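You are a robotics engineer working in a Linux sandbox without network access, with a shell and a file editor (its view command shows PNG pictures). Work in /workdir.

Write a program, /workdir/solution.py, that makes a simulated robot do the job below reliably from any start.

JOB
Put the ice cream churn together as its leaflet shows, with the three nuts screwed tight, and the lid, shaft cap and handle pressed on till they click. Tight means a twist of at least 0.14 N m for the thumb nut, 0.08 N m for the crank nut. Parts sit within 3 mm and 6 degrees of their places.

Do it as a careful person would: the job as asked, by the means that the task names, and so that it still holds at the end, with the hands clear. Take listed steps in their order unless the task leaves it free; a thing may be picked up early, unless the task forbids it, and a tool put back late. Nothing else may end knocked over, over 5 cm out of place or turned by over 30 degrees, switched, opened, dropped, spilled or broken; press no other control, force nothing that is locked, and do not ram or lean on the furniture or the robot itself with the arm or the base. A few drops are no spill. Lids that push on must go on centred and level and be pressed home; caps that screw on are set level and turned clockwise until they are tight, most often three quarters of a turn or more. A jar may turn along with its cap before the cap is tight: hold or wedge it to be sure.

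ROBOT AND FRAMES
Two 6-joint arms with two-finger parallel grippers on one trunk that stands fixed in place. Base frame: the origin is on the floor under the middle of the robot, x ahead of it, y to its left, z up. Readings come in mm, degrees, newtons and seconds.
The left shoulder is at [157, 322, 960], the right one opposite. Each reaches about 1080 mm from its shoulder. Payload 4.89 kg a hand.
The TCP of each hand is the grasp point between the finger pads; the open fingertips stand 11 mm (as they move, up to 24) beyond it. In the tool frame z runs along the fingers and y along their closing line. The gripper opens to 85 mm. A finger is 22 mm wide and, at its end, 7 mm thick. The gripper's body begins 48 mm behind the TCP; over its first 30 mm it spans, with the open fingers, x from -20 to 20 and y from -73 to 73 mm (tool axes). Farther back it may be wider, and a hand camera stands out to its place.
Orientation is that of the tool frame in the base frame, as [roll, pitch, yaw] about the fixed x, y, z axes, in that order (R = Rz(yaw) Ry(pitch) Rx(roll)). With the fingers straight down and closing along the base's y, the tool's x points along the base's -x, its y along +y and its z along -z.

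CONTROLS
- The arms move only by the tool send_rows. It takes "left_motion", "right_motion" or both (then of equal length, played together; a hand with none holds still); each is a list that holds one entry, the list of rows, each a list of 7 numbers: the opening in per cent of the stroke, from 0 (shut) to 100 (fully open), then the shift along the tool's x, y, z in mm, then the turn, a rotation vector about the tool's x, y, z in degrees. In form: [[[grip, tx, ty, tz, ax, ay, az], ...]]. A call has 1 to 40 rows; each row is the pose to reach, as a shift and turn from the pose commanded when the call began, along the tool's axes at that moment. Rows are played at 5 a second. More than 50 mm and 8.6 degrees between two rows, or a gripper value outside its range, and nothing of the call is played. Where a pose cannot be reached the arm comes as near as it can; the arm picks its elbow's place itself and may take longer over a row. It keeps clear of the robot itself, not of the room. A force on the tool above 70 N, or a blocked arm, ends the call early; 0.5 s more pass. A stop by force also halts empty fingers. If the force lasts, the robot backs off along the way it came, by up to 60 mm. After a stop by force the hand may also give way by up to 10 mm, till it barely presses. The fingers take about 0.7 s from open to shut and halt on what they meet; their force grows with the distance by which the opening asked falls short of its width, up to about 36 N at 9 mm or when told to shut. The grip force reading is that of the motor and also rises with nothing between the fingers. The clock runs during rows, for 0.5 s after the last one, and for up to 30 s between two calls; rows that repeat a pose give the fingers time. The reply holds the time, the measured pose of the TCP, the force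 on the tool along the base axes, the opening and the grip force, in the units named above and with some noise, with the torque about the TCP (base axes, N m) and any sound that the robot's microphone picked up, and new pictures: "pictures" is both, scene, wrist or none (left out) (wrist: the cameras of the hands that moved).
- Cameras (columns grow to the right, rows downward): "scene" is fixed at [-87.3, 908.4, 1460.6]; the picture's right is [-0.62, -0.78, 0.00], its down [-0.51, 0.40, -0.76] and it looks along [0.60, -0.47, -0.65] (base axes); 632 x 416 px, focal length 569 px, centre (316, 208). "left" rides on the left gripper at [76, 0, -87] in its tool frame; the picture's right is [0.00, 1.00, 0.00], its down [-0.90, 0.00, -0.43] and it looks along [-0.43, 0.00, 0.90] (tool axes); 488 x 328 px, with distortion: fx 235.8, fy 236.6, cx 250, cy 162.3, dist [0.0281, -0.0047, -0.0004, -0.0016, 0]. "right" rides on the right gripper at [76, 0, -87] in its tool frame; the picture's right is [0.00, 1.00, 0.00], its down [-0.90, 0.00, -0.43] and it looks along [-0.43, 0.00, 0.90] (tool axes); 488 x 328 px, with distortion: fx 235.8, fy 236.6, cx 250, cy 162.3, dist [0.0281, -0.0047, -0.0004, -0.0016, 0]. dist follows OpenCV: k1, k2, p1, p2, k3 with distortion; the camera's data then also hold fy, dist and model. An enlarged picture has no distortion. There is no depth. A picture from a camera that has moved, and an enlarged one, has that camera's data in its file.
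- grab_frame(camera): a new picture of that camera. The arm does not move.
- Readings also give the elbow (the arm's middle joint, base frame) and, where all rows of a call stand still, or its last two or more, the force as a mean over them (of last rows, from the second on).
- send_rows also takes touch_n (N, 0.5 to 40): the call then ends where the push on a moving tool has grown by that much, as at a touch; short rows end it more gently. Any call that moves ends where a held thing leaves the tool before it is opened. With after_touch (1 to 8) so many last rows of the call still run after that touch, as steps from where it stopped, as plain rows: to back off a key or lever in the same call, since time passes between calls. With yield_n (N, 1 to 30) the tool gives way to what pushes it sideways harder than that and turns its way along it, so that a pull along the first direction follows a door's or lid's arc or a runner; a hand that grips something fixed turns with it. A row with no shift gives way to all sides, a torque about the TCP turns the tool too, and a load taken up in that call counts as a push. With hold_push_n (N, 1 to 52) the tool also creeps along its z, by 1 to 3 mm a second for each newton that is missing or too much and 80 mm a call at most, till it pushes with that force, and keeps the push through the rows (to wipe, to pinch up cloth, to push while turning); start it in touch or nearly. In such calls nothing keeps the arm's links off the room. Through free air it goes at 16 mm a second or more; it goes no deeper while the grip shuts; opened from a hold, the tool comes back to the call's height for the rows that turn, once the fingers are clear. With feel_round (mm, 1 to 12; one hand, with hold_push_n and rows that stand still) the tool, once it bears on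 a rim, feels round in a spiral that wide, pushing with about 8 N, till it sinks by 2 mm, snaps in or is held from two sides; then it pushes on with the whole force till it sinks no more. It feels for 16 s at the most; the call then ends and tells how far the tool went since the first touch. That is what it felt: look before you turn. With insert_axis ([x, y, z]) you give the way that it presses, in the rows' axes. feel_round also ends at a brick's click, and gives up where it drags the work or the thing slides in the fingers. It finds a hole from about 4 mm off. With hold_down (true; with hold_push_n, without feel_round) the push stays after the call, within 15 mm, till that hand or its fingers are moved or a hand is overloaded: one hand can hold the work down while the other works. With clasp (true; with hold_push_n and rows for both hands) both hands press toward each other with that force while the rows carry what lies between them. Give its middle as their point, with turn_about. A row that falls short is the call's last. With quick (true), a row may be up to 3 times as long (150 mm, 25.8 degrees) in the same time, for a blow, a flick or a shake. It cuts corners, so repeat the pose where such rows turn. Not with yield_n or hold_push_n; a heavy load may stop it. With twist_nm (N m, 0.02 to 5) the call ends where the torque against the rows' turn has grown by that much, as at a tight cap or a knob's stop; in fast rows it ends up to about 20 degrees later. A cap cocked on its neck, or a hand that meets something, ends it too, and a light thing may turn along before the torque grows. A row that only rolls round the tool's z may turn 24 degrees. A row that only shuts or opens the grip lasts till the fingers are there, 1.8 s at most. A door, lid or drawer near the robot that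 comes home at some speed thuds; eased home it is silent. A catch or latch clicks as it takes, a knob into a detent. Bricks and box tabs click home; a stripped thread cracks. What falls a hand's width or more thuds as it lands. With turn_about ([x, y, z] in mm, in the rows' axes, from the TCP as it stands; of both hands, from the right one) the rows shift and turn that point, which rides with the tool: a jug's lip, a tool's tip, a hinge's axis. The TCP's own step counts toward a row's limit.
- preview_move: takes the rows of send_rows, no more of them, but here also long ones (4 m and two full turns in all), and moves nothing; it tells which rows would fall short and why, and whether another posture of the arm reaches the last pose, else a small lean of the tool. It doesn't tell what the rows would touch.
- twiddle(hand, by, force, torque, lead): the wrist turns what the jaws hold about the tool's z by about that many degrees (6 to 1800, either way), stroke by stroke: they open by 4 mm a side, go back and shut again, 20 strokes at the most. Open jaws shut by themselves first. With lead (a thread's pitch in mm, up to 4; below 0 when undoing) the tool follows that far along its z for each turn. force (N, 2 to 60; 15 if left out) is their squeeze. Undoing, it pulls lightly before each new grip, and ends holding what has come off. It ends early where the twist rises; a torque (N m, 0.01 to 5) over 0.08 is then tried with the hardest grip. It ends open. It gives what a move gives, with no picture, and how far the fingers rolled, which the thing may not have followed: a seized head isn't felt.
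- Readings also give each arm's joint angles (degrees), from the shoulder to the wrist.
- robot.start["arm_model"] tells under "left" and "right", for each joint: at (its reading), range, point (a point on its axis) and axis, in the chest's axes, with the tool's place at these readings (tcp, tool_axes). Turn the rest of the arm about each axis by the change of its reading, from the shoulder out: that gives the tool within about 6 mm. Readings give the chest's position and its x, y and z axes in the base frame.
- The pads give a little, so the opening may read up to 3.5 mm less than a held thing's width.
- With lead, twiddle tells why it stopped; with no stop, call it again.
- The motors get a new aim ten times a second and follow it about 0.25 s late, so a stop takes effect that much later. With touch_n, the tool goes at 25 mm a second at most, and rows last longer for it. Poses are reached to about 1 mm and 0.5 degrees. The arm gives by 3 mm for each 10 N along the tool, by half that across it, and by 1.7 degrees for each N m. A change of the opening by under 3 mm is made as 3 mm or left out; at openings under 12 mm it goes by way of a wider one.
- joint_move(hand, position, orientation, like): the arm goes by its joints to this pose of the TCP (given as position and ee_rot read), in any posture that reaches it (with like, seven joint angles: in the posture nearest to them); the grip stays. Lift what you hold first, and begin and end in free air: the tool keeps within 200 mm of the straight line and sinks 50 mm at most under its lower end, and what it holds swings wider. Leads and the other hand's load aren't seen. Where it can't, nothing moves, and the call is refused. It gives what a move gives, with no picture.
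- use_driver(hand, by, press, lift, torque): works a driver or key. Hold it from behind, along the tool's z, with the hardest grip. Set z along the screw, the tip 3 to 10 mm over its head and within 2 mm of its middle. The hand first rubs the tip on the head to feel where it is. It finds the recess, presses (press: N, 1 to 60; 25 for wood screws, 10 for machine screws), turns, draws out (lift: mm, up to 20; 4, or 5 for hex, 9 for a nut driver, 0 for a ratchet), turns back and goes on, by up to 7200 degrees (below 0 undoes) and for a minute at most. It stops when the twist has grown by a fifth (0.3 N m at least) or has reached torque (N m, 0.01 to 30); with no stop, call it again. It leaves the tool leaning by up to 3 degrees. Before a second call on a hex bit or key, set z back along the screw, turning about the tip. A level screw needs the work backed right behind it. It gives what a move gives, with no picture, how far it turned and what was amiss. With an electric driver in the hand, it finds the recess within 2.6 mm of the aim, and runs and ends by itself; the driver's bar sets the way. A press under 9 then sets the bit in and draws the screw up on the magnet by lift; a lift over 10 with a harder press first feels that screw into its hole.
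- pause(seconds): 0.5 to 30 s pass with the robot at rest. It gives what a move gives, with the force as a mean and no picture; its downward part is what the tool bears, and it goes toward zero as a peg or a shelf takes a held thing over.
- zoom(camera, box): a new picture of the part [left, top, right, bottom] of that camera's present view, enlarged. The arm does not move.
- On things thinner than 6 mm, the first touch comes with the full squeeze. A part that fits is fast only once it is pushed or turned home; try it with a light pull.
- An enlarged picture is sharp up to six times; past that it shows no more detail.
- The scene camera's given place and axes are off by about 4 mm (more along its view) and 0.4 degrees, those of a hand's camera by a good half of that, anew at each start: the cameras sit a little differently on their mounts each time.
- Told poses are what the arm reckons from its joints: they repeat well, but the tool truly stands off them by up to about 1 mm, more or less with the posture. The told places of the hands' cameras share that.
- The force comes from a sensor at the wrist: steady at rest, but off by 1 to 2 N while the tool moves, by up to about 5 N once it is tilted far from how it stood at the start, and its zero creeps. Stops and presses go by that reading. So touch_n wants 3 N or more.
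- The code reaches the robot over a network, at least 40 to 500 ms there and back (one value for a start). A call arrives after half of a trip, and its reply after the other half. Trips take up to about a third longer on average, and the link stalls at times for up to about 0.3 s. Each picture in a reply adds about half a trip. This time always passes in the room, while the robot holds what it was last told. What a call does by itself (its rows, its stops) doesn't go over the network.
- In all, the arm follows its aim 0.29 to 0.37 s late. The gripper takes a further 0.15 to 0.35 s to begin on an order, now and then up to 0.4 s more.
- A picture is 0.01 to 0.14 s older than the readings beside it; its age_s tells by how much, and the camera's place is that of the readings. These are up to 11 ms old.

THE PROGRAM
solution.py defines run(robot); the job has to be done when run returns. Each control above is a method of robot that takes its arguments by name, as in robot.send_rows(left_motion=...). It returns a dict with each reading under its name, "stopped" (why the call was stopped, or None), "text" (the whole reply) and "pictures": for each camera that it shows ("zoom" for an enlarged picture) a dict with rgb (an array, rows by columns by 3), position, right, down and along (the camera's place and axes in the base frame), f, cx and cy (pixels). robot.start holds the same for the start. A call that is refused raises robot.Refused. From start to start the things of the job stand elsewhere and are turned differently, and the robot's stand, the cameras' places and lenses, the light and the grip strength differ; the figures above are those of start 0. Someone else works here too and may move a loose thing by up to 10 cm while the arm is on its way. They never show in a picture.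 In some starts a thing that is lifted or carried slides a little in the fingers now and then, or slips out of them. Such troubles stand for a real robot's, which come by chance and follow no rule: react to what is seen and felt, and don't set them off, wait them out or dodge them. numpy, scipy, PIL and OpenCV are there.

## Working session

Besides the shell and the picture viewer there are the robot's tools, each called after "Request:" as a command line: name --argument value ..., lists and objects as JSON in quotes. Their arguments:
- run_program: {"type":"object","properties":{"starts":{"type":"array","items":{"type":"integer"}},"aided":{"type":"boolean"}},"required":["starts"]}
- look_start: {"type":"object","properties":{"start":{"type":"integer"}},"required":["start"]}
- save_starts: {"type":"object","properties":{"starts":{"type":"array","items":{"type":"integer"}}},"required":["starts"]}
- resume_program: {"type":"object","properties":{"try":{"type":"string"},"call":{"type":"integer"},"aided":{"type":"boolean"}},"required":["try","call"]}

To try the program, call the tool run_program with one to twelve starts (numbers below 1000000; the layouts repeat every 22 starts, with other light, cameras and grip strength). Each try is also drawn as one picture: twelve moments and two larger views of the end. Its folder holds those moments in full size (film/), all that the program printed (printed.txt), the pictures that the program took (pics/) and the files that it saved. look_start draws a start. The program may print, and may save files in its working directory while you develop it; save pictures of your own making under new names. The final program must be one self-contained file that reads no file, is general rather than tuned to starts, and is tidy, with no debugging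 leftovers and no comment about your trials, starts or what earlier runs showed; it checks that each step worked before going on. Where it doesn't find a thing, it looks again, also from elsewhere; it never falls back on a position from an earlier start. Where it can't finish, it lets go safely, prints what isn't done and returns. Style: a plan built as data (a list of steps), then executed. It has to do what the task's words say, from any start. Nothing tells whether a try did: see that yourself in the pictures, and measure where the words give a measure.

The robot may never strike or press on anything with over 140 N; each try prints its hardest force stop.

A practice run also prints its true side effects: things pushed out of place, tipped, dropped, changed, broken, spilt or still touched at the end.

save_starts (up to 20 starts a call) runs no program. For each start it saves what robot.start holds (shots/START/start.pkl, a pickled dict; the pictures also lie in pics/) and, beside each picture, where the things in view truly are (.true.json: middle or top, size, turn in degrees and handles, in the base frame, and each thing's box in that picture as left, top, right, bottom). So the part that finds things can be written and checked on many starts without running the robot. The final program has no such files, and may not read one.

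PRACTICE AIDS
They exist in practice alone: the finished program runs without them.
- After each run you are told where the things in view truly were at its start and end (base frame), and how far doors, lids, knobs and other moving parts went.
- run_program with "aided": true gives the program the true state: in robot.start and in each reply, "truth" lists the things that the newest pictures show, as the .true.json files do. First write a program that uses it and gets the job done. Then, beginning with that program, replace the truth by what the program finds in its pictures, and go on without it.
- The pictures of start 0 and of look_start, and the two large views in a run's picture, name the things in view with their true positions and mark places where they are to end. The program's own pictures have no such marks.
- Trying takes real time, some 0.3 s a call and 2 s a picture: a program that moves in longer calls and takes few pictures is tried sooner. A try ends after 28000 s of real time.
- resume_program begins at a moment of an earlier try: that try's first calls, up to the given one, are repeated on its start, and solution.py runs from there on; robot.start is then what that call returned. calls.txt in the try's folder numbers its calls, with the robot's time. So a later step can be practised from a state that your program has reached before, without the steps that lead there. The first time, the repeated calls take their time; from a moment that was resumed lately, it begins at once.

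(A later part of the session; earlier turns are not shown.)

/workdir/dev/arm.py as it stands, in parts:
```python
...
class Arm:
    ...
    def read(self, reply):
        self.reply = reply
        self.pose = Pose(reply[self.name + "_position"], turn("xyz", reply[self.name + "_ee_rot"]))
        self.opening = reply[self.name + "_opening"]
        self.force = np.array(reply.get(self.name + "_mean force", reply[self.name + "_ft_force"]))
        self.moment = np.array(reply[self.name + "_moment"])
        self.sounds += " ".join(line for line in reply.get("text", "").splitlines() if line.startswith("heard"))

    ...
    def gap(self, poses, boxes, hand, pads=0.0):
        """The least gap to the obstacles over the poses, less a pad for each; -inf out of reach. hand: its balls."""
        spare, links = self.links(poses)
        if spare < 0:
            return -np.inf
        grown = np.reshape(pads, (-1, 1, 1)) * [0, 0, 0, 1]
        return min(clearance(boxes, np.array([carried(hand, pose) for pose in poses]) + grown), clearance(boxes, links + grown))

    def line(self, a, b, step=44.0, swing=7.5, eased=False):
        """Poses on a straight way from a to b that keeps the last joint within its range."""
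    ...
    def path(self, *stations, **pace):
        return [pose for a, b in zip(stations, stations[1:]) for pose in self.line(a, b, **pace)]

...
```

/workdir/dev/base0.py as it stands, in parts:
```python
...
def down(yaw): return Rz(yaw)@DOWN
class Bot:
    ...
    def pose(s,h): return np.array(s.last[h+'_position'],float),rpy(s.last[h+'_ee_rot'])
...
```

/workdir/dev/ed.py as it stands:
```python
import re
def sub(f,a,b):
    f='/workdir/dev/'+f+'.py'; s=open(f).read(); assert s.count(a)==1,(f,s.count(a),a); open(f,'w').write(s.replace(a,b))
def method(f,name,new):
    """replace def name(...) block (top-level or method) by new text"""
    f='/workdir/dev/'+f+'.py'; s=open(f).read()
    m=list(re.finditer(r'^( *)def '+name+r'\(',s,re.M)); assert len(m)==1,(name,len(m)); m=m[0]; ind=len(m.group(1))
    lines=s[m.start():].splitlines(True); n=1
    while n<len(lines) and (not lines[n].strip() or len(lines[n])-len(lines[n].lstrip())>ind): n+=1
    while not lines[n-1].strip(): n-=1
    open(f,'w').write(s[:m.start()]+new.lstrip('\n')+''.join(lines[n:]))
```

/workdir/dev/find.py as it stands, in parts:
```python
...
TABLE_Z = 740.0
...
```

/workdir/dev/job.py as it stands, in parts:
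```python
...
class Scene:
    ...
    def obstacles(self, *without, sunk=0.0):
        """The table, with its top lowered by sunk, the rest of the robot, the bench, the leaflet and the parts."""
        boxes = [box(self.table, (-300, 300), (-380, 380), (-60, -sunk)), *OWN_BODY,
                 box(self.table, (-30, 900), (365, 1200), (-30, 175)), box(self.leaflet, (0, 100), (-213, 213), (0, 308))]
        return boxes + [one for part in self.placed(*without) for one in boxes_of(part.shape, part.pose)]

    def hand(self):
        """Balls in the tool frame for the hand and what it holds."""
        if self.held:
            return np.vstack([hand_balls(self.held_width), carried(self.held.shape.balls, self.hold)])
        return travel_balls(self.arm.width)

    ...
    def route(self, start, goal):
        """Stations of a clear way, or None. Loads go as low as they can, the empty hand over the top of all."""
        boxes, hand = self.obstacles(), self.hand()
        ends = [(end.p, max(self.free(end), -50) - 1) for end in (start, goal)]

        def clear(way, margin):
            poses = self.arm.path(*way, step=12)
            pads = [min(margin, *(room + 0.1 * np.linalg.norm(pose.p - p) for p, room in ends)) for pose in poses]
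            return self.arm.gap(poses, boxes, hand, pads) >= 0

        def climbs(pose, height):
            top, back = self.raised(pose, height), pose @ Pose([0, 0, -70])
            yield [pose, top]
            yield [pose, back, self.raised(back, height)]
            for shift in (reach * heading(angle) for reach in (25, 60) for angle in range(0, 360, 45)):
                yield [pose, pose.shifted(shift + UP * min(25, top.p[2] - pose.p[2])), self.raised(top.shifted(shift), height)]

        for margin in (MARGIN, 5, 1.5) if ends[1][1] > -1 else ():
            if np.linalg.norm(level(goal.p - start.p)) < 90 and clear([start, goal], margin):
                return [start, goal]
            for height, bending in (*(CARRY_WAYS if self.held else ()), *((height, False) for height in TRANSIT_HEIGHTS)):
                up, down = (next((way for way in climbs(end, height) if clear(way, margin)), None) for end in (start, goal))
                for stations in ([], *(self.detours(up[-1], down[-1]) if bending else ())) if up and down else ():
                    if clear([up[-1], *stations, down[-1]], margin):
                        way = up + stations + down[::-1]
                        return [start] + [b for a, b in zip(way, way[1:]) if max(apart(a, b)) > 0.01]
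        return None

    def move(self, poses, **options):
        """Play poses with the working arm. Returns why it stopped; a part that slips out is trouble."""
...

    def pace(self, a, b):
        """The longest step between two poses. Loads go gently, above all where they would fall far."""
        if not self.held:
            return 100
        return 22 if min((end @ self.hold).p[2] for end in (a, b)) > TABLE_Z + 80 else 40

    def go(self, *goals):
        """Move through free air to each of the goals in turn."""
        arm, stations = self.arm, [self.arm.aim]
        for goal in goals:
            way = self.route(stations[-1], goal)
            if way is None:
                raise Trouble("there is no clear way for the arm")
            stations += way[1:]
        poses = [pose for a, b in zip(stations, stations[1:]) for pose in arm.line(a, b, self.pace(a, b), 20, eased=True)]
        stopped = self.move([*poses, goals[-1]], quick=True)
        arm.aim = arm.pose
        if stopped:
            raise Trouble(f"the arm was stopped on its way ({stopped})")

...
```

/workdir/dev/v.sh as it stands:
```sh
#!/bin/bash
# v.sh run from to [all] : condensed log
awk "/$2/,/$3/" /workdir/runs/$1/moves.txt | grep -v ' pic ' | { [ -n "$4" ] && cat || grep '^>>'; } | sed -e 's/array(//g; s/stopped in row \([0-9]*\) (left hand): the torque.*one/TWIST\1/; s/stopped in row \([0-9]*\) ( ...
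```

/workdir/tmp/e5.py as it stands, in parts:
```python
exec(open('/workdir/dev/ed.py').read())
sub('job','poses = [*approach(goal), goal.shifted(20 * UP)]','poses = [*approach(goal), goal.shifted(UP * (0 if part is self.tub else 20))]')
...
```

Request:
run_program --starts '[112,113,114,115,116,117,118,119]'

```text
start 112: the program ran to its end; ended at 1252 s after 685 calls; force stops 0; side effects: none; picture: runs/029_start112/film.png
truly, at the start (base frame, mm): churn tub middle [637.0, -73.0, 820.0], turned 132.0 degrees; churn canister middle [967.0, -11.0, 794.0], turned 55.0 degrees; churn dasher middle [810.0, 69.0, 814.0], turned 158.0 degrees; gear bridge middle [433.0, 41.0, 770.0], turned -147.0 degrees; large gear middle [613.0, 99.0, 745.0], turned -43.0 degrees; small gear middle [512.0, 1.0, 760.0], turned -38.0 degrees; churn crank middle [502.0, -174.0, 753.0], turned -20.0 degrees; canister lid middle [744.0, 180.0, 751.0], turned 73.0 degrees; thumb nut middle [553.0, 140.0, 747.0], turned -119.0 degrees; thumb nut middle [804.0, 262.0, 747.0], turned 112.0 degrees; shaft cap middle [578.0, 56.0, 747.0], turned 95.0 degrees; crank nut middle [449.0, -280.0, 748.0], turned 57.0 degrees; crank handle middle [696.0, 80.0, 752.0], turned 122.0 degrees; churn leaflet middle [790.0, -220.0, 873.0], turned -133.0 degrees
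truly, at the end (base frame, mm): churn tub middle [635.0, -72.0, 820.0], turned 131.0 degrees; churn canister middle [636.0, -71.0, 806.0], turned 52.0 degrees; churn dasher middle [643.0, -72.0, 830.0], turned 90.0 degrees; gear bridge middle [636.0, -72.0, 908.0], turned 130.0 degrees; large gear middle [636.0, -72.0, 893.0], turned -103.0 degrees; small gear middle [613.0, -45.0, 908.0], turned 125.0 degrees; churn crank middle [624.0, -15.0, 926.0], turned 70.0 degrees; canister lid middle [636.0, -71.0, 864.0], turned 55.0 degrees; thumb nut middle [586.0, -14.0, 895.0], turned -151.0 degrees; thumb nut middle [685.0, -129.0, 895.0], turned 64.0 degrees; shaft cap middle [636.0, -72.0, 905.0], turned 23.0 degrees; crank nut middle [613.0, -45.0, 937.0], turned 73.0 degrees; crank handle middle [636.0, 18.0, 939.0], turned 180.0 degrees; churn leaflet middle [790.0, -220.0, 873.0], turned -133.0 degrees
The churn is put together.

start 113: the program ran to its end; ended at 736 s after 379 calls; force stops 0; side effects: none; picture: runs/029_start113/film.png
truly, at the start (base frame, mm): churn tub middle [695.0, 30.0, 820.0], turned -135.0 degrees; churn canister middle [600.0, 150.0, 794.0], turned 89.0 degrees; churn dasher middle [826.0, 129.0, 814.0], turned 30.0 degrees; gear bridge middle [572.0, -91.0, 770.0], turned 147.0 degrees; large gear middle [695.0, 207.0, 745.0], turned 20.0 degrees; small gear middle [525.0, -201.0, 760.0], turned 40.0 degrees; churn crank middle [366.0, -100.0, 753.0], turned -74.0 degrees; canister lid middle [928.0, 178.0, 751.0], turned -45.0 degrees; thumb nut middle [851.0, 313.0, 747.0], turned -151.0 degrees; thumb nut middle [477.0, 80.0, 747.0], turned 167.0 degrees; shaft cap middle [746.0, 339.0, 747.0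], turned 5.0 degrees; crank nut middle [507.0, -140.0, 748.0], turned 124.0 degrees; crank handle middle [429.0, -29.0, 752.0], turned -149.0 degrees; churn leaflet middle [854.0, -155.0, 873.0], turned -136.0 degrees
truly, at the end (base frame, mm): churn tub middle [638.0, 92.0, 800.0], turned 169.0 degrees; churn canister middle [635.0, 80.0, 798.0], turned -11.0 degrees; churn dasher middle [638.0, 105.0, 804.0], turned -12.0 degrees; gear bridge middle [655.0, 178.0, 802.0], turned -11.0 degrees; large gear middle [695.0, 207.0, 745.0], turned 20.0 degrees; small gear middle [525.0, -201.0, 760.0], turned 40.0 degrees; churn crank middle [366.0, -100.0, 753.0], turned -74.0 degrees; canister lid middle [647.0, 137.0, 799.0], turned 174.0 degrees; thumb nut middle [581.0, 180.0, 822.0], turned 167.0 degrees; thumb nut middle [725.0, 151.0, 783.0], turned 166.0 degrees; shaft cap middle [746.0, 339.0, 747.0], turned 5.0 degrees; crank nut middle [507.0, -140.0, 748.0], turned 124.0 degrees; crank handle middle [429.0, -29.0, 752.0], turned -149.0 degrees; churn leaflet middle [854.0, -155.0, 873.0], turned -136.0 degrees
the fingers met something on their way to the large gear
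Stopped: the tub is nowhere to be seen. Not done: mount the large gear; mount the shaft cap; mount the small gear; mount the crank; mount the crank nut; mount the handle; turn the crank to where the leaflet shows it.

start 114: the program ran to its end; ended at 1226 s after 608 calls; force stops 0; side effects: none; picture: runs/029_start114/film.png
truly, at the start (base frame, mm): churn tub middle [649.0, 5.0, 820.0], turned 138.0 degrees; churn canister middle [1016.0, 158.0, 794.0], turned -135.0 degrees; churn dasher middle [768.0, 123.0, 814.0], turned 108.0 degrees; gear bridge middle [619.0, 170.0, 770.0], turned -142.0 degrees; large gear middle [874.0, 131.0, 745.0], turned -133.0 degrees; small gear middle [518.0, 78.0, 760.0], turned -114.0 degrees; churn crank middle [500.0, -83.0, 753.0], turned -122.0 degrees; canister lid middle [909.0, 215.0, 751.0], turned 50.0 degrees; thumb nut middle [719.0, 309.0, 747.0], turned 31.0 degrees; thumb nut middle [631.0, 263.0, 747.0], turned -86.0 degrees; shaft cap middle [741.0, 226.0, 747.0], turned -24.0 degrees; crank nut middle [567.0, -202.0, 748.0], turned 108.0 degrees; crank handle middle [421.0, 19.0, 752.0], turned -131.0 degrees; churn leaflet middle [835.0, -158.0, 873.0], turned -136.0 degrees
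truly, at the end (base frame, mm): churn tub middle [649.0, 5.0, 820.0], turned 137.0 degrees; churn canister middle [649.0, 5.0, 806.0], turned -152.0 degrees; churn dasher middle [656.0, 1.0, 830.0], turned 57.0 degrees; gear bridge middle [649.0, 5.0, 908.0], turned 137.0 degrees; large gear middle [650.0, 5.0, 893.0], turned 164.0 degrees; small gear middle [623.0, 29.0, 908.0], turned -48.0 degrees; churn crank middle [631.0, 60.0, 926.0], turned 76.0 degrees; canister lid middle [649.0, 5.0, 864.0], turned 32.0 degrees; thumb nut middle [704.0, -47.0, 895.0], turned -14.0 degrees; thumb nut middle [593.0, 57.0, 895.0], turned -104.0 degrees; shaft cap middle [650.0, 5.0, 905.0], turned -71.0 degrees; crank nut middle [624.0, 29.0, 937.0], turned 137.0 degrees; crank handle middle [640.0, 94.0, 939.0], turned -3.0 degrees; churn leaflet middle [835.0, -158.0, 873.0], turned -136.0 degrees
the large gear slipped out of the fingers
The churn is put together.

start 115: the program ran to its end; ended at 1804 s after 851 calls; force stops 0; side effects: none; picture: runs/029_start115/film.png
truly, at the start (base frame, mm): churn tub middle [775.0, 55.0, 820.0], turned -128.0 degrees; churn canister middle [931.0, 168.0, 794.0], turned -137.0 degrees; churn dasher middle [997.0, 280.0, 814.0], turned -159.0 degrees; gear bridge middle [617.0, 123.0, 770.0], turned 41.0 degrees; large gear middle [741.0, 252.0, 745.0], turned 143.0 degrees; small gear middle [506.0, 12.0, 760.0], turned -94.0 degrees; churn crank middle [611.0, -12.0, 753.0], turned 39.0 degrees; canister lid middle [845.0, 298.0, 751.0], turned -37.0 degrees; thumb nut middle [758.0, 354.0, 747.0], turned 171.0 degrees; thumb nut middle [528.0, 144.0, 747.0], turned -83.0 degrees; shaft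 cap middle [581.0, 179.0, 747.0], turned 177.0 degrees; crank nut middle [428.0, -24.0, 748.0], turned 19.0 degrees; crank handle middle [650.0, -157.0, 752.0], turned -155.0 degrees; churn leaflet middle [940.0, -77.0, 873.0], turned -134.0 degrees
truly, at the end (base frame, mm): churn tub middle [774.0, 52.0, 820.0], turned -131.0 degrees; churn canister middle [773.0, 52.0, 806.0], turned -70.0 degrees; churn dasher middle [779.0, 56.0, 830.0], turned 127.0 degrees; gear bridge middle [773.0, 52.0, 908.0], turned -132.0 degrees; large gear middle [773.0, 52.0, 893.0], turned 55.0 degrees; small gear middle [750.0, 25.0, 908.0], turned 43.0 degrees; churn crank middle [719.0, 32.0, 926.0], turned 168.0 degrees; canister lid middle [773.0, 52.0, 864.0], turned -56.0 degrees; thumb nut middle [724.0, -5.0, 895.0], turned 162.0 degrees; thumb nut middle [824.0, 109.0, 895.0], turned -91.0 degrees; shaft cap middle [773.0, 52.0, 905.0], turned 126.0 degrees; crank nut middle [750.0, 26.0, 937.0], turned 37.0 degrees; crank handle middle [685.0, 39.0, 939.0], turned 115.0 degrees; churn leaflet middle [943.0, -81.0, 873.0], turned -135.0 degrees
the canister slipped out of the fingers
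the canister does not go onto its seat
the canister slipped out of the fingers
the second thumb nut slipped out of the fingers
the handle slipped out of the fingers
the handle slipped out of the fingers
The churn is put together.

start 116: the program ran to its end; ended at 1379 s after 642 calls; force stops 0; side effects: none; picture: runs/029_start116/film.png
truly, at the start (base frame, mm): churn tub middle [599.0, 501.0, 820.0], turned 94.0 degrees; churn canister middle [654.0, 652.0, 794.0], turned -80.0 degrees; churn dasher middle [696.0, 813.0, 814.0], turned -9.0 degrees; gear bridge middle [387.0, 562.0, 770.0], turned -81.0 degrees; large gear middle [421.0, 709.0, 745.0], turned -145.0 degrees; small gear middle [556.0, 347.0, 760.0], turned 108.0 degrees; churn crank middle [424.0, 377.0, 753.0], turned 94.0 degrees; canister lid middle [490.0, 811.0, 751.0], turned 12.0 degrees; thumb nut middle [384.0, 788.0, 747.0], turned -91.0 degrees; thumb nut middle [495.0, 711.0, 747.0], turned 96.0 degrees; shaft cap middle [402.0, 831.0, 747.0], turned -93.0 degrees; crank nut middle [491.0, 319.0, 748.0], turned 48.0 degrees; crank handle middle [648.0, 312.0, 752.0], turned -58.0 degrees
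truly, at the end (base frame, mm): churn tub middle [601.0, 498.0, 820.0], turned 90.0 degrees; churn canister middle [601.0, 499.0, 806.0], turned -95.0 degrees; churn dasher middle [593.0, 499.0, 830.0], turned -89.0 degrees; gear bridge middle [601.0, 499.0, 908.0], turned -90.0 degrees; large gear middle [600.0, 499.0, 893.0], turned 138.0 degrees; small gear middle [601.0, 463.0, 908.0], turned -97.0 degrees; churn crank middle [573.0, 448.0, 926.0], turned -152.0 degrees; canister lid middle [601.0, 499.0, 864.0], turned -20.0 degrees; thumb nut middle [601.0, 422.0, 895.0], turned -124.0 degrees; thumb nut middle [600.0, 574.0, 895.0], turned 58.0 degrees; shaft cap middle [600.0, 499.0, 905.0], turned 178.0 degrees; crank nut middle [601.0, 464.0, 937.0], turned 63.0 degrees; crank handle middle [542.0, 432.0, 939.0], turned 35.0 degrees; churn leaflet middle [816.0, 531.0, 873.0], turned -89.0 degrees
the second thumb nut slipped out of the fingers
the shaft cap slipped out of the fingers
The churn is put together.

start 117: the program ran to its end; ended at 1685 s after 874 calls; force stops 0; side effects: none; picture: runs/029_start117/film.png
truly, at the start (base frame, mm): churn tub middle [676.0, -8.0, 820.0], turned -134.0 degrees; churn canister middle [823.0, 81.0, 794.0], turned -141.0 degrees; churn dasher middle [981.0, 111.0, 814.0], turned 157.0 degrees; gear bridge middle [484.0, 54.0, 770.0], turned -135.0 degrees; large gear middle [603.0, -136.0, 745.0], turned 165.0 degrees; small gear middle [537.0, -100.0, 760.0], turned 178.0 degrees; churn crank middle [759.0, -69.0, 753.0], turned -140.0 degrees; canister lid middle [727.0, 282.0, 751.0], turned -143.0 degrees; thumb nut middle [766.0, 127.0, 747.0], turned 109.0 degrees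; thumb nut middle [718.0, 141.0, 747.0], turned -98.0 degrees; shaft cap middle [792.0, 356.0, 747.0], turned 27.0 degrees; crank nut middle [572.0, 28.0, 748.0], turned 90.0 degrees; crank handle middle [397.0, -127.0, 752.0], turned 177.0 degrees; churn leaflet middle [843.0, -185.0, 873.0], turned -135.0 degrees
truly, at the end (base frame, mm): churn tub middle [673.0, -10.0, 820.0], turned -133.0 degrees; churn canister middle [673.0, -9.0, 806.0], turned -141.0 degrees; churn dasher middle [680.0, -9.0, 830.0], turned 86.0 degrees; gear bridge middle [673.0, -9.0, 908.0], turned -133.0 degrees; large gear middle [673.0, -8.0, 893.0], turned 134.0 degrees; small gear middle [649.0, -34.0, 908.0], turned -140.0 degrees; churn crank middle [618.0, -26.0, 926.0], turned 165.0 degrees; canister lid middle [673.0, -9.0, 864.0], turned -174.0 degrees; thumb nut middle [621.0, -65.0, 895.0], turned 104.0 degrees; thumb nut middle [726.0, 46.0, 895.0], turned -121.0 degrees; shaft cap middle [673.0, -8.0, 905.0], turned -52.0 degrees; crank nut middle [649.0, -34.0, 937.0], turned -71.0 degrees; crank handle middle [584.0, -17.0, 939.0], turned -31.0 degrees; churn leaflet middle [843.0, -185.0, 873.0], turned -135.0 degrees
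truly, parts that move: press lever turns from -85 (shut) to 13 (open) degrees: -85 at the start, -85 to -85 on the way, -85 at the end
the dasher is not on its seat
the dasher is not on its seat
the first thumb nut slipped out of the fingers
the second thumb nut does not go onto its seat
the shaft cap slipped out of the fingers
the fingers missed the small gear
the crank nut slipped out of the fingers
The churn is put together.

start 118: the program ran to its end; ended at 1684 s after 821 calls; force stops 0; side effects: none; picture: runs/029_start118/film.png
truly, at the start (base frame, mm): churn tub middle [607.0, 535.0, 820.0], turned -3.0 degrees; churn canister middle [401.0, 653.0, 794.0], turned 97.0 degrees; churn dasher middle [437.0, 763.0, 814.0], turned -43.0 degrees; gear bridge middle [390.0, 395.0, 770.0], turned -85.0 degrees; large gear middle [505.0, 659.0, 745.0], turned -21.0 degrees; small gear middle [619.0, 167.0, 760.0], turned -160.0 degrees; churn crank middle [447.0, 146.0, 753.0], turned -27.0 degrees; canister lid middle [538.0, 758.0, 751.0], turned 96.0 degrees; thumb nut middle [437.0, 558.0, 747.0], turned -16.0 degrees; thumb nut middle [584.0, 311.0, 747.0], turned -29.0 degrees; shaft cap middle [702.0, 690.0, 747.0], turned -7.0 degrees; crank nut middle [363.0, 180.0, 748.0], turned -35.0 degrees; crank handle middle [495.0, 260.0, 752.0], turned 115.0 degrees
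truly, at the end (base frame, mm): churn tub middle [603.0, 536.0, 820.0], turned -4.0 degrees; churn canister middle [603.0, 536.0, 806.0], turned 63.0 degrees; churn dasher middle [597.0, 538.0, 831.0], turned -104.0 degrees; gear bridge middle [604.0, 536.0, 908.0], turned 175.0 degrees; large gear middle [604.0, 536.0, 893.0], turned -117.0 degrees; small gear middle [568.0, 538.0, 908.0], turned -11.0 degrees; churn crank middle [556.0, 568.0, 926.0], turned 113.0 degrees; canister lid middle [603.0, 536.0, 864.0], turned 64.0 degrees; thumb nut middle [678.0, 530.0, 895.0], turned -36.0 degrees; thumb nut middle [527.0, 542.0, 895.0], turned 2.0 degrees; shaft cap middle [604.0, 536.0, 905.0], turned -67.0 degrees; crank nut middle [569.0, 538.0, 937.0], turned 13.0 degrees; crank handle middle [542.0, 600.0, 939.0], turned -73.0 degrees; churn leaflet middle [816.0, 419.0, 873.0], turned -90.0 degrees
the dasher slipped out of the fingers
the shaft cap slipped out of the fingers
the small gear does not go onto its seat
the small gear does not go onto its seat
The churn is put together.

start 119: the program ran to its end; ended at 1355 s after 612 calls; force stops 0; side effects: none; picture: runs/029_start119/film.png
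truly, at the start (base frame, mm): churn tub middle [762.0, 37.0, 820.0], turned -158.0 degrees; churn canister middle [955.0, 170.0, 794.0], turned -59.0 degrees; churn dasher middle [1097.0, 153.0, 814.0], turned 157.0 degrees; gear bridge middle [658.0, 232.0, 770.0], turned -139.0 degrees; large gear middle [803.0, 222.0, 745.0], turned 28.0 degrees; small gear middle [611.0, -235.0, 760.0], turned 31.0 degrees; churn crank middle [554.0, -114.0, 753.0], turned 76.0 degrees; canister lid middle [891.0, 337.0, 751.0], turned -162.0 degrees; thumb nut middle [726.0, 199.0, 747.0], turned 75.0 degrees; thumb nut middle [641.0, 119.0, 747.0], turned -24.0 degrees; shaft cap middle [1020.0, 229.0, 747.0], turned 123.0 degrees; crank nut middle [564.0, 103.0, 748.0], turned 50.0 degrees; crank handle middle [526.0, 0.0, 752.0], turned 119.0 degrees; churn leaflet middle [890.0, -127.0, 873.0], turned -135.0 degrees
truly, at the end (base frame, mm): churn tub middle [764.0, 36.0, 820.0], turned -164.0 degrees; churn canister middle [763.0, 36.0, 806.0], turned -81.0 degrees; churn dasher middle [770.0, 37.0, 830.0], turned 91.0 degrees; gear bridge middle [763.0, 37.0, 908.0], turned -164.0 degrees; large gear middle [763.0, 37.0, 893.0], turned -40.0 degrees; small gear middle [730.0, 27.0, 908.0], turned -170.0 degrees; churn crank middle [707.0, 50.0, 926.0], turned 135.0 degrees; canister lid middle [763.0, 36.0, 864.0], turned 161.0 degrees; thumb nut middle [837.0, 57.0, 895.0], turned 42.0 degrees; thumb nut middle [691.0, 15.0, 895.0], turned -53.0 degrees; shaft cap middle [763.0, 37.0, 905.0], turned 49.0 degrees; crank nut middle [730.0, 27.0, 937.0], turned 47.0 degrees; crank handle middle [682.0, 74.0, 939.0], turned 19.0 degrees; churn leaflet middle [890.0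, -127.0, 873.0], turned -135.0 degrees
truly, parts that move: press lever turns from -85 (shut) to 13 (open) degrees: -85 at the start, -85 to -85 on the way, -85 at the end
The churn is put together.
```

```bash
cd /workdir; W=210 dev/v.sh 029_start113 'mount the second' 'TROUBLE' all | grep -v '^stroke\|^tighten' | tail -32
```

```text
# 255 t 565.5 l 9 {'quick': True} p [642. -25.5 919.5] r 135 e [-0.3 0. 0.6] [ 0. -0. -0.3] F [-0.2 0.3 -0.9] M [-0.08 0.04 0.01] w 0 20.8 
# 256 t 567.5 l 6 {'twist_nm': 0.12, 'quick': True} p [642. -25.4 919. ] r 10 e [-0.3 0.1 0.5] [-0. 0.3 -0.3] F [-2.3 1.5 0.4] M [-0.02 0.14 0.02] w 0 20.8 
# 257 t 571.1 l 9 {'quick': True} p [642. -25.4 919.2] r 135 e [0.1 0. 0.7] [-0.3 -0.1 -0.3] F [-0.3 0.3 -0.1] M [-0.08 0.07 0.02] w 0 19.1 
# 258 t 576.1 l 21 {'twist_nm': 0.1} p [642.1 -25.5 918.8] r 10 e [ 0.2 -0.1 0.7] [-0.1 0. -0.1] F [-0.9 0.6 -0.5] M [-0.07 -0.07 0.03] w 0 19.1 
# 259 t 579.8 l 9 {'quick': True} p [642.2 -25.7 919.1] r 135 e [ 0.3 -0.2 1. ] [-0.1 -0. -0. ] F [ 0.2 0.2 -0.1] M [-0.02 0.03 0.03] w 0 20.4 
# 260 t 584.8 l 21 {'twist_nm': 0.1} p [642.1 -25.5 918.6] r 10 e [ 0.2 -0. 1. ] [-0. 0.2 -0.4] F [ 0.3 0.2 -0.7] M [-0.02 0.07 0.02] w 0 20.4 
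# 261 t 588.2 l 9 {'quick': True} p [642.2 -25.6 918.7] r 135 e [ 0.2 -0. 1.1] [-0.2 -0.1 -0.1] F [-0.3 0.5 -0.5] M [-0.13 0.01 0.02] w 0 20.8 
# 262 t 592.4 l 21 {'twist_nm': 0.1} p [642.1 -25.6 918.4] r 41 e [ 0.1 -0. 1.1] [ 0. 0.2 -0.2] F [ 0.2 1.4 -0.1] M [-0.21 0.05 -0.07] w 0 20.8 TWIST18
# 263 t 593.5 l 0 wait p [642.1 -25.6 918.4] r 41 e [ 0.1 -0. 1.1] [-0. 0.2 0.1] F [0.1 1.2 0.1] M [-0.14 0.02 -0.02] w 0 20.8 
# 264 t 594.7 l 2 p [642.1 -25.6 918.4] r 40 e [ 0.1 -0. 0. ] [-0. 0.2 0.5] F [ 0.4 0.6 -0.2] M [-0.17 0.11 0.29] w 0 20.8 
# 265 t 595.9 l 2 p [642.1 -25.6 918.4] r 38 e [ 0.1 -0. 0. ] [-0. 0.2 0.4] F [-0.2 0.2 0.3] M [-0.05 0.03 0.3 ] w 0 20.8 
# 266 t 597.1 l 2 p [642.2 -25.6 918.3] r 37 e [ 0.2 -0. -0.1] [0.1 0.2 0.4] F [0.7 0.5 0.2] M [0.05 0.11 0.29] w 0 20.8 
# 267 t 598.8 l 2 p [642.2 -25.6 918.3] r 36 e [ 0.2 -0. -0.1] [ 0.1 0.2 -0.2] F [ 0.7 0.3 -0.3] M [-0.07 0.13 0. ] w 27.5 27.5 
# 268 t 600 l 2 p [641.9 -25.1 962.8] r 36 e [-0.1 0.5 -0.6] [ 0.1 0.2 -0.2] F [ 0. -0.1 -1.4] M [ 0.01 0.01 -0.01] w 27.5 27.5 
# 269 t 601.5 l 3 {'quick': True} p [695.6 -15.4 988.7] r 34 e [-0.4 0.1 0.4] [-0.2 -0.1 -0. ] F [ 0.3 0.6 -0.9] M [-0.09 0.07 -0.01] w 27.5 27.5 
# 272 t 603.4 l 3 {'quick': True} p [641.5 -25.2 963.5] r 36 e [-0.2 -0.8 0.2] [ 0.1 0.1 -0. ] F [-0.3 0.7 -0.7] M [-0.11 -0.01 0.01] w 27.5 27.5 
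measure tub 0.89 [693.84 27.94 740.09] 45.69 0.00 moved [-1.53 -1.52 -0.38] 0.62 
measure second thumb nut 0.89 [641.1 -26.57 888.23] -29.18 0.22 moved [ 0.34 -0.12 0.34] -0.00 
offset second thumb nut 0.89 [ 0.34 -0.12 0.34] 0.22
===== mount the large gear call 274 real 1068 cpu 116
# 275 t 610.2 l 5 {'quick': True} p [758. 37. 959.8] r 28 e [0.8 1.1 0.8] [ 0.1 0.1 -0. ] F [-0.3 0.2 -0.6] M [-0.06 -0.03 0.01] w 27.5 27.5 
# 278 t 612 l 2 {'quick': True} p [692.5 24.7 957.6] r 31 e [-0.6 -0.7 -1.4] [-0.1 -0.4 -0. ] F [ 0.2 0.5 -0.7] M [-0.1 0.04 0.01] w 27.5 27.5 
measure tub 0.95 [694.15 28.02 739.91] 45.73 0.00 moved [ 0.31 0.08 -0.18] 0.03 
measure dasher 0.74 [693.33 27.61 755.76] 46.55 0.07 moved [ 0.23 2.16 -0.12] 0.35 
# 281 t 622.9 l 1 p [692.6 24.8 957.9] r 31 e [0.1 0.1 0.3] [-0. 0.1 0. ] F [-0. 0.5 -0.6] M [-0.08 0. 0. ] w 66.7 66.4 
# 282 t 624.8 l 5 {'quick': True} p [757.2 207.4 818.4] r 6 e [-1. 1. 0.3] [-0.1 0.1 -0.2] F [-0.1 0.1 -0.8] M [-0.03 0.01 0.01] w 66.7 66.4 
# 284 t 626.3 l 2 {'quick': True} p [694. 205.7 819.3] r 8 e [ 0.8 -0.3 1.2] [ 0. -0.2 0.5] F [2.6 2.6 0.9] M [-0.11 0.15 0.06] w 66.7 66.4 
phase [1. 0.36 0.39]
measure large gear 0.84 [694.12 205.45 739.93] 20.28 0.00 moved [ 0.93 -0.55 -0.31] -0.04 
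colour 0.95
# 286 t 629.9 l 12 {'touch_n': 5} p [694.4 206. 814.9] r 8 e [0.4 0.4 0.1] [-0.4 0. 0.1] F [0.2 1.5 1.5] M [-0.04 0.07 -0.01] w 66.7 66.4 stop3 touch
TROUBLE the fingers met something on their way to the large gear
```

View /workdir/runs/029_start113/film.png

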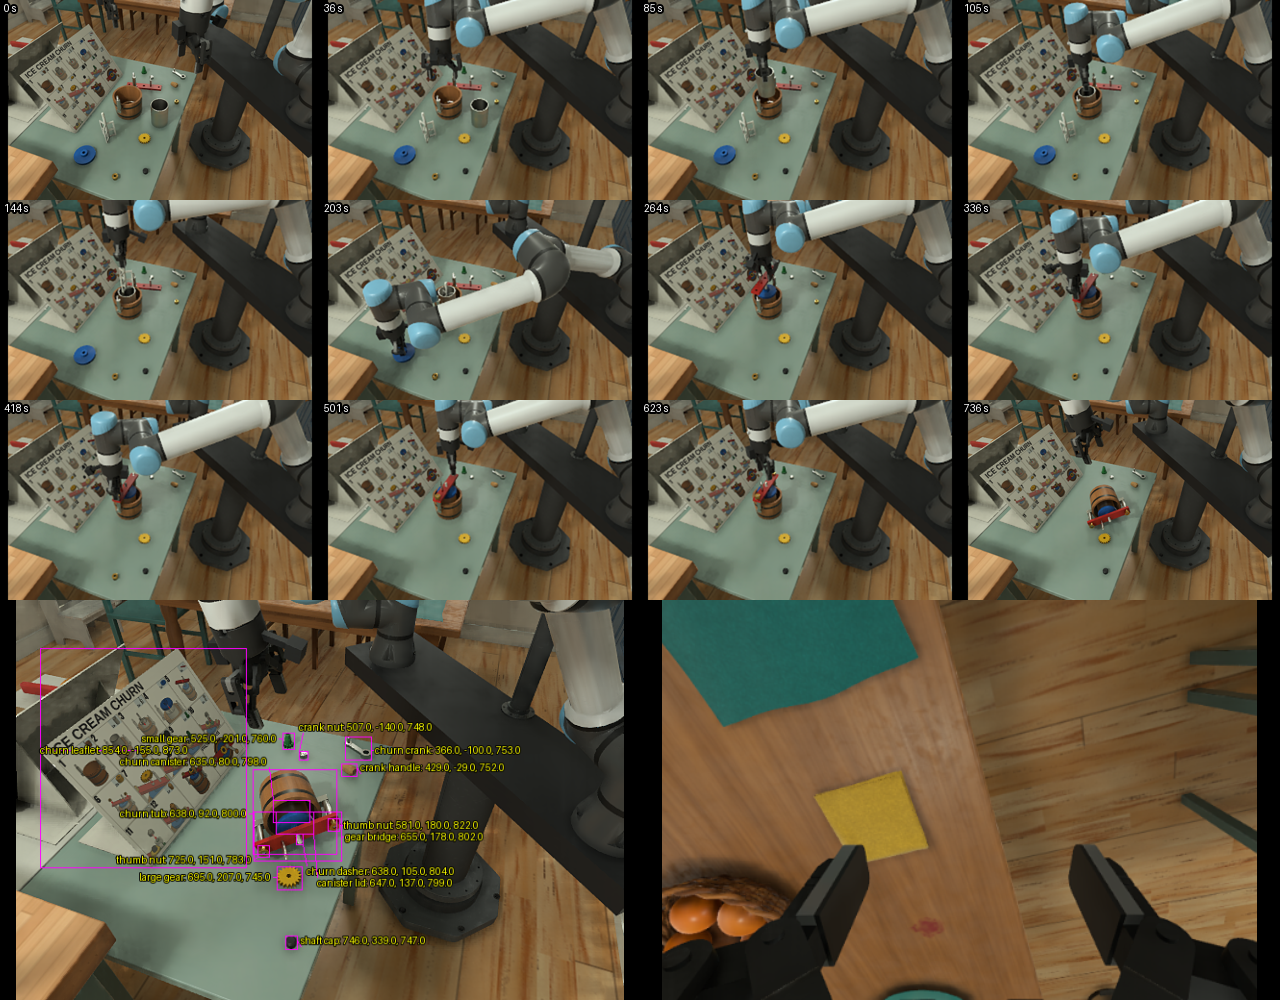

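```bash
cd /workdir; cat > tmp/e.py <<'E'
exec(open('/workdir/dev/ed.py').read())
method('job','pace','''
    def pace(self, a, b):
        """The longest step between two poses: short near things, and shorter with a load that would fall far."""
        if self.held:
            return 22 if min((end @ self.hold).p[2] for end in (a, b)) > TABLE_Z + 80 else 40
        return 100 if self.arm.gap([a, *self.arm.line(a, b, step=25)], self.obstacles(), self.hand()) > 40 else 45
''')
sub('job','''        poses = [pose for a, b in zip(stations, stations[1:]) for pose in arm.line(a, b, self.pace(a, b), 20, eased=True)]
        stopped = self.move([*poses, goals[-1]], quick=True)
''','''        legs = [[*arm.line(a, b, self.pace(a, b), 20, eased=True), b] for a, b in zip(stations, stations[1:])]
        stopped = self.move([pose for leg in legs for pose in leg] or stations, quick=True)
''')
sub('job','''        def clear(way, margin):
            poses = self.arm.path(*way, step=12)
            pads = [min(margin, *(room + 0.1 * np.linalg.norm(pose.p - p) for p, room in ends)) for pose in poses]
''','''        def clear(way, margin, growth=0.1):
            poses = self.arm.path(*way, step=12)
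            pads = [min(margin, *(room + growth * np.linalg.norm(pose.p - p) for p, room in ends)) for pose in poses]
''')
sub('job','if clear([up[-1], *stations, down[-1]], margin):','if clear([up[-1], *stations, down[-1]], margin, 0.1 if self.held else 1.0):')
E
python3 tmp/e.py; W=170 dev/v.sh 029_start117 'mount the dasher' 'mount the lid' | cut -c1-170 | head -50; grep -c '' runs/029_start112/moves.txt; grep '=====' runs/029_start112/moves.txt | cut -c9-
```

```text
===== mount the dasher call 50 real 178 cpu 30
shunt dasher righting_ways 0.00 10 165 20 20.00 -> 0.00 True 20.00
measure dasher 0.76 [978.73 106.72 739.77] 67.12 0.00 moved [ 0.68 -0.76 -0.3 ] -0.68 
colour 0.97
take dasher 9.90 [-0.23 -0.4 -0.12] 20 
hold dasher (0.75, [0.05, 0.04, 0.09]), [-0.07, -0.25, 0.16])) (0.79, [ 0.85, 0.14, -0.54]), [ 0. , -0.19, 0.02]))
hold dasher (0.76, [ 0.06, -0.07, 0.14]), [-0. , 0.02, -0.03])) (0.77, [-0.07, -0.05, 1.22]), [-0.04, 0.32, -0. ]))
measure tub 0.91 [676.29 -7.09 740.15] 46.63 0.00 moved [ 0.39 -0.39 -0.04] -0.00 
measure canister 0.96 [676.45 -6.36 752.26] -0.07 0.13 moved [-0.11 0.44 0.13] 0.00 
measure dasher 0.67 [ 492.99 -217.15 738.73] 25.21 0.00 moved [-0.57 0.33 -0.97] 0.21 
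colour 1.00
take dasher 9.90 [ 0.89 0.69 -0.02] 0 
hold dasher (0.62, [-0.39, -0.3 , -0.49]), [ 0.07, 0.39, -0.27])) (0.64, [-0.62, -0.32, -1.25]), [ 0.07, -0.01, -0.1 ]))
bring 0.91 [-0.39 0.71 -0.12] -0.05 
hold dasher (0.81, [-0.09, -0.14, -0.33]), [ 0.11, -0.1 , 0.19])) (0.82, [-0.05, -0.13, -1.23]), [ 0.1 , -0.39, 0.17]))
insert dasher 0 4 -0.91 [-0.9 0.7 0.9] 
measure tub 0.90 [675.79 -6.74 739.76] 46.55 0.00 moved [-0.49 0.35 -0.39] -0.08 
measure dasher 0.82 [675.12 -3.52 756.01] 45.38 0.17 moved [-0.85 2.48 0.14] 0.07 
offset dasher 0.82 [-0.85 2.48 0.14] 0.17
TROUBLE the dasher is not on its seat
measure tub 0.89 [676.1 -6.48 739.61] 46.58 0.01 moved [ 0.31 0.26 -0.15] 0.03 
measure dasher 0.82 [674.99 -3.66 755.95] 45.64 0.14 moved [-1.28 2.09 0.23] 0.23 
offset dasher 0.82 [-1.28 2.09 0.23] 0.14
measure tub 0.91 [676.01 -6.83 739.92] 46.60 0.01 moved [-0.09 -0.35 0.31] 0.01 
measure dasher 0.79 [675.05 -3.76 756.04] 45.45 0.14 moved [-1.13 2.34 0.01] -0.20 
offset dasher 0.79 [-1.13 2.34 0.01] 0.14
TROUBLE the dasher is not on its seat
measure tub 0.92 [676.13 -6.73 739.69] 46.59 0.01 moved [ 0.13 0.1 -0.23] -0.00 
measure dasher 0.81 [675.11 -3.68 756.2 ] 45.54 0.10 moved [-1.2 2.32 0.41] 0.09 
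offset dasher 0.81 [-1.2 2.32 0.41] 0.10
measure tub 0.89 [675.97 -6.79 739.59] 46.56 0.01 moved [-0.16 -0.06 -0.09] -0.04 
measure canister 0.94 [676.12 -6. 752.07] -0.14 0.14 moved [-0.01 0.07 0.37] -0.00 
measure dasher 0.83 [675.18 -3.75 755.45] 45.68 0.12 moved [ 0.07 -0.07 -0.75] 0.14 
colour 0.00
take dasher 9.90 [-0.48 -0.37 0.06] 0 
hold dasher (0.82, [-0.3 , -0.62, -0.53]), [0.17, 0.28, 0.49])) (0.81, [-0.38, -0.58, -1.68]), [ 0.14, -0.14, 0.53]))
bring 0.93 [0.08 0.06 0.11] 0.03 
hold dasher (0.82, [-0.09, -0.2 , -0.25]), [ 0.2 , -0.12, -0.1 ])) (0.82, [-0.1 , -0.2 , -0.92]), [ 0.2 , -0.38, -0.1 ]))
insert dasher 0 4 -0.16 [-0.9 0.5 0.7] 
measure tub 0.90 [675.91 -6.71 739.79] 46.60 0.02 moved [-0.06 0.08 0.2 ] 0.05 
measure dasher 0.81 [676.3 -4.68 756.47] 45.09 0.12 moved [0.23 1.24 0.2 ] -0.24 
offset dasher 0.81 [0.23 1.24 0.2 ] 0.12
===== mount the lid call 142 real 493 cpu 105
980
 park the right arm call 1 real 0 cpu 1
 find the parts call 2 real 4 cpu 1
 mount the canister call 27 real 113 cpu 26
 mount the dasher call 65 real 242 cpu 41
 mount the lid call 95 real 340 cpu 61
 mount the bridge call 132 real 449 cpu 84
 mount the first thumb nut call 179 real 615 cpu 127
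 mount the second thumb nut call 270 real 933 cpu 137
 mount the large gear call 351 real 1258 cpu 149
 mount the shaft cap call 384 real 1360 cpu 171
 mount the small gear call 432 real 1521 cpu 187
 mount the crank call 468 real 1644 cpu 211
 mount the crank nut call 516 real 1767 cpu 223
 mount the handle call 585 real 2161 cpu 243
 turn the crank to where the leaflet shows it call 672 real 2375 cpu 276
 end call 685 real 2426 cpu 279
```

```bash
cd /workdir; W=150 dev/v.sh 029_start118 'mount the small' 'mount the crank ' | grep -v '^colour' | awk '/^insert/{n++; printf "%s/%s:%s ", $4,$5,$6; next} {if(n){print ""; n=0}; print}' | cut -c1-330 | head -70
```

```text
===== mount the small gear call 447 real 1700 cpu 189
measure tub 0.75 [608.86 535.84 739.51] 176.33 0.02 moved [ 0.33 -0.08 -0.41] 0.01 
measure bridge 0.67 [609.73 535.41 877.62] 176.47 0.19 moved [-0.28 -0.13 0.11] -0.05 
phase [0. 0. 0.]
measure large gear 0.79 [610.59 535.92 888.93] -26.08 0.85 moved [-0.27 -0.16 1.08] -19.96 
phase [0.63 0.16 0.26 0.27 0.19]
measure small gear 0.72 [619.95 168. 740.99] 110.09 0.00 moved [ 0.91 -0.63 2.35] 0.50 
take small gear 14.80 [ 0.4 -0.03 0.24] 0 
hold small gear (0.32, [ 0.13, 0.04, -0.33]), [0.05, 0.23, 0.33])) (0.72, [1.12, 0.19, 0.54]), [-0.07, 0.15, -0.04]))
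bring 0.75 [ 0.02 0.02 -0.01] 0.02 
hold small gear (0.73, [ 0.05, -0.02, -0.16]), [ 0.05, -0.06, 0.06])) (0.73, [ 0.1 , -0.02, -0.27]), [ 0.05, -0.1 , 0.06]))
0/4:41.28 0/10:41.28 1/4:41.38 1/10:41.38 2/4:41.48 2/10:41.48 3/4:41.38 3/10:41.28 4/4:41.28 4/10:41.28 5/4:38.58 5/10:38.08 6/4:27.68 6/10:26.48 7/4:27.38 7/10:27.18 8/4:27.68 8/10:27.58 9/4:26.48 9/10:25.98 10/4:26.28 10/10:26.08 11/4:26.88 11/10:26.58 12/4:25.78 12/10:25.28 13/4:26.38 13/10:25.98 14/4:25.98 14/10:25.88 15/4:
TROUBLE the small gear does not go onto its seat
hold small gear (0.41, [-0.15, -0.15, -0.55]), [ 0.06, -0.2 , 0.13])) (0.52, [ 0.4 , -0.12, -1.97]), [ 0.11, 1.15, -0.17]))
measure tub 0.72 [605.04 536.02 739.88] 176.09 0.02 moved [-3.82 0.18 0.37] -0.24 
measure bridge 0.70 [605.83 535.55 878.14] 176.26 0.19 moved [-0.08 -0.02 0.14] 0.03 
phase [0. 0. 0.]
measure large gear 0.77 [605.03 536.01 888.84] -26.16 0.85 moved [-1.74 -0.07 -0.46] 0.17 
phase [0.79 0.2 0.28 0.26 0.19]
measure small gear 0.68 [551.28 704.86 740.43] 179.19 0.00 moved [ 1.13 -0.73 0.72] -0.81 
take small gear 14.80 [-0.27 0.58 -0.81] 0 
hold small gear (0.32, [ 0.08, -0.07, -0.06]), [-0.01, 0.35, 0.93])) (0.72, [1.21, 0.11, 0.46]), [0.07, 0.07, 0.17]))
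bring 0.73 [-0.11 -0.02 -0.02] 0.11 
hold small gear (0.18, [0.12, 0.18, 0.18]), [ 0.1 , -0.17, -1.31])) (0.24, [-3.88, 0.31, 2.24]), [ 0.14, -5.11, -0.6 ]))
0/4:46.24 0/10:45.34 1/4:46.44 1/10:46.44 2/4:46.24 2/10:46.24 3/4:46.44 3/10:46.44 4/4:46.24 4/10:46.24 5/4:46.44 5/10:46.44 6/4:45.64 6/10:45.04 7/4:45.74 7/10:45.34 8/4:46.64 8/10:46.64 9/4:46.14 9/10:46.14 10/4:46.14 10/10:46.14 11/4:46.04 11/10:46.04 12/4:45.94 12/10:45.94 13/4:45.54 13/10:45.34 14/4:45.44 14/10:44.54 15/4:
TROUBLE the small gear does not go onto its seat
hold small gear (0.16, [0.01, 0.13, 0.09]), [-0.06, -0.01, 0.48])) (0.19, [-1.37, 0. , 3.1 ]), [-0.09, -0.99, 1.03]))
measure tub 0.74 [605.01 536.18 740.02] 175.94 0.02 moved [-0.03 0.16 0.14] -0.16 
measure bridge 0.71 [605.77 535.64 878.46] 176.01 0.19 moved [-0.03 -0.07 0.19] -0.09 
phase [0. 0. 0.]
measure large gear 0.77 [605.57 536.44 888.84] -26.34 0.85 moved [ 0.57 0.27 -0.14] -0.03 
phase [0.79 0.19 0.25 0.24 0.22]
measure small gear 0.78 [551.6 706.08 740.29] -179.61 0.00 moved [1.44 0.5 0.58] 0.39 
take small gear 14.80 [-0.23 0.41 -0.27] 0 
hold small gear (0.69, [0.88, 0.02, 0.3 ]), [0.14, 0.11, 0.17])) (0.7, [1.05, 0.01, 0.03]), [0.24, 0.08, 0.18]))
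bring 0.73 [-0.29 0.12 -0.04] 0.12 
hold small gear (0.72, [ 0.27, -0.03, -0.53]), [ 0.15, -0.02, 0.09])) (0.74, [ 0.45, -0.03, -0.94]), [ 0.12, -0.18, 0.11]))
0/4:39.35 0/10:38.65 1/4:40.35 1/10:40.35 2/4:39.55 2/10:39.05 3/4:40.15 3/10:40.15 4/4:40.15 4/10:40.15 5/4:40.25 5/10:40.25 6/4:-0.15 
measure tub 0.76 [604.98 536.27 740.05] 175.95 0.02 moved [-0.03 0.09 0.04] 0.02 
phase [0.68 0.15 0.28 0.25 0.17]
measure small gear 0.76 [570.74 538.31 888.9 ] 161.64 0.19 moved [-0.11 0.16 0.29] -0.21 
offset small gear 0.76 [-0.11 0.16 0.29] 0.19
===== mount the crank call 655 real 2522 cpu 247
```

```bash
cd /workdir; cat > tmp/t6.py <<'E'
import glob,re,collections,sys
res=collections.defaultdict(list)
for f in sorted(glob.glob('runs/'+sys.argv[1]+'_*/moves.txt')):
    L=[l for l in open(f).read().splitlines() if l.startswith('>>')]
    for i,l in enumerate(L[:-1]):
        m=re.match(r'>> insert (.*?) (\d+) (\d+) (-?[\d.]+)',l)
        if m and not L[i+1].startswith('>> insert'):
            res[m.group(1).replace('first ','').replace('second ','')].append(m.group(2)+('!'+f[14:17] if 'TROUBLE' in L[i+1] else ''))
for k,v in res.items(): print(k,' '.join(v))
E
python3 tmp/t6.py '02[5-9]'; grep -A2 'hold small gear' runs/029_start118/moves.txt | grep -o 'pic [0-9]*' | tr '\n' ' '
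```

```text
canister 0 0 0 0 0 0 0 0 0 0 0 0 0 0 15!115 0 0 0 0 0
dasher 0 0 0 0 0 0 0 0 0 0 0 0 0 0 0 0 0 0 0
lid 0 0 0 0 0 0 0 0 0 0 0 0 0 0 0 0 0 0 0
bridge 0 2 0 2 0 5 1 0 0 0 1 0 0 6 0 1 0 0 0
thumb nut 3 0 2 3 0 0 0 0 0 0 0 0 0 0 0 0 0!110 0 0 0 0 0 0 0 0 0 0 0 0 0 0 0 15!117 0 4 0 0 0
large gear 0 0 0 0 17!109 17!109 17!109 17!109 17!109 17!109 17!109 5 0 0 0 0 0 1 0 0 2 0 6 0
shaft cap 0 2 0 0 0 0 0 0 0 0 4 0 0 0 0 4 0
small gear 0 5 5 0 10 0 0 0 0 0 0 0 2 0 17!118 17!118 6 0
crank 15 0 2 0 17!109 17!109 1 17!111 17!111 17!111 17!111 17!111 17!111 17!111 6 0 0 6 1 4 0 0 0 0
crank nut 0 0 0 0 0 0 0 0 0 0 0 0 0 0
handle 0 0 0 0 0 0 0 0 0 0 0 0 0 0
pic 70 pic 72 pic 73 pic 78 pic 80 pic 81 pic 86 pic 88 
```

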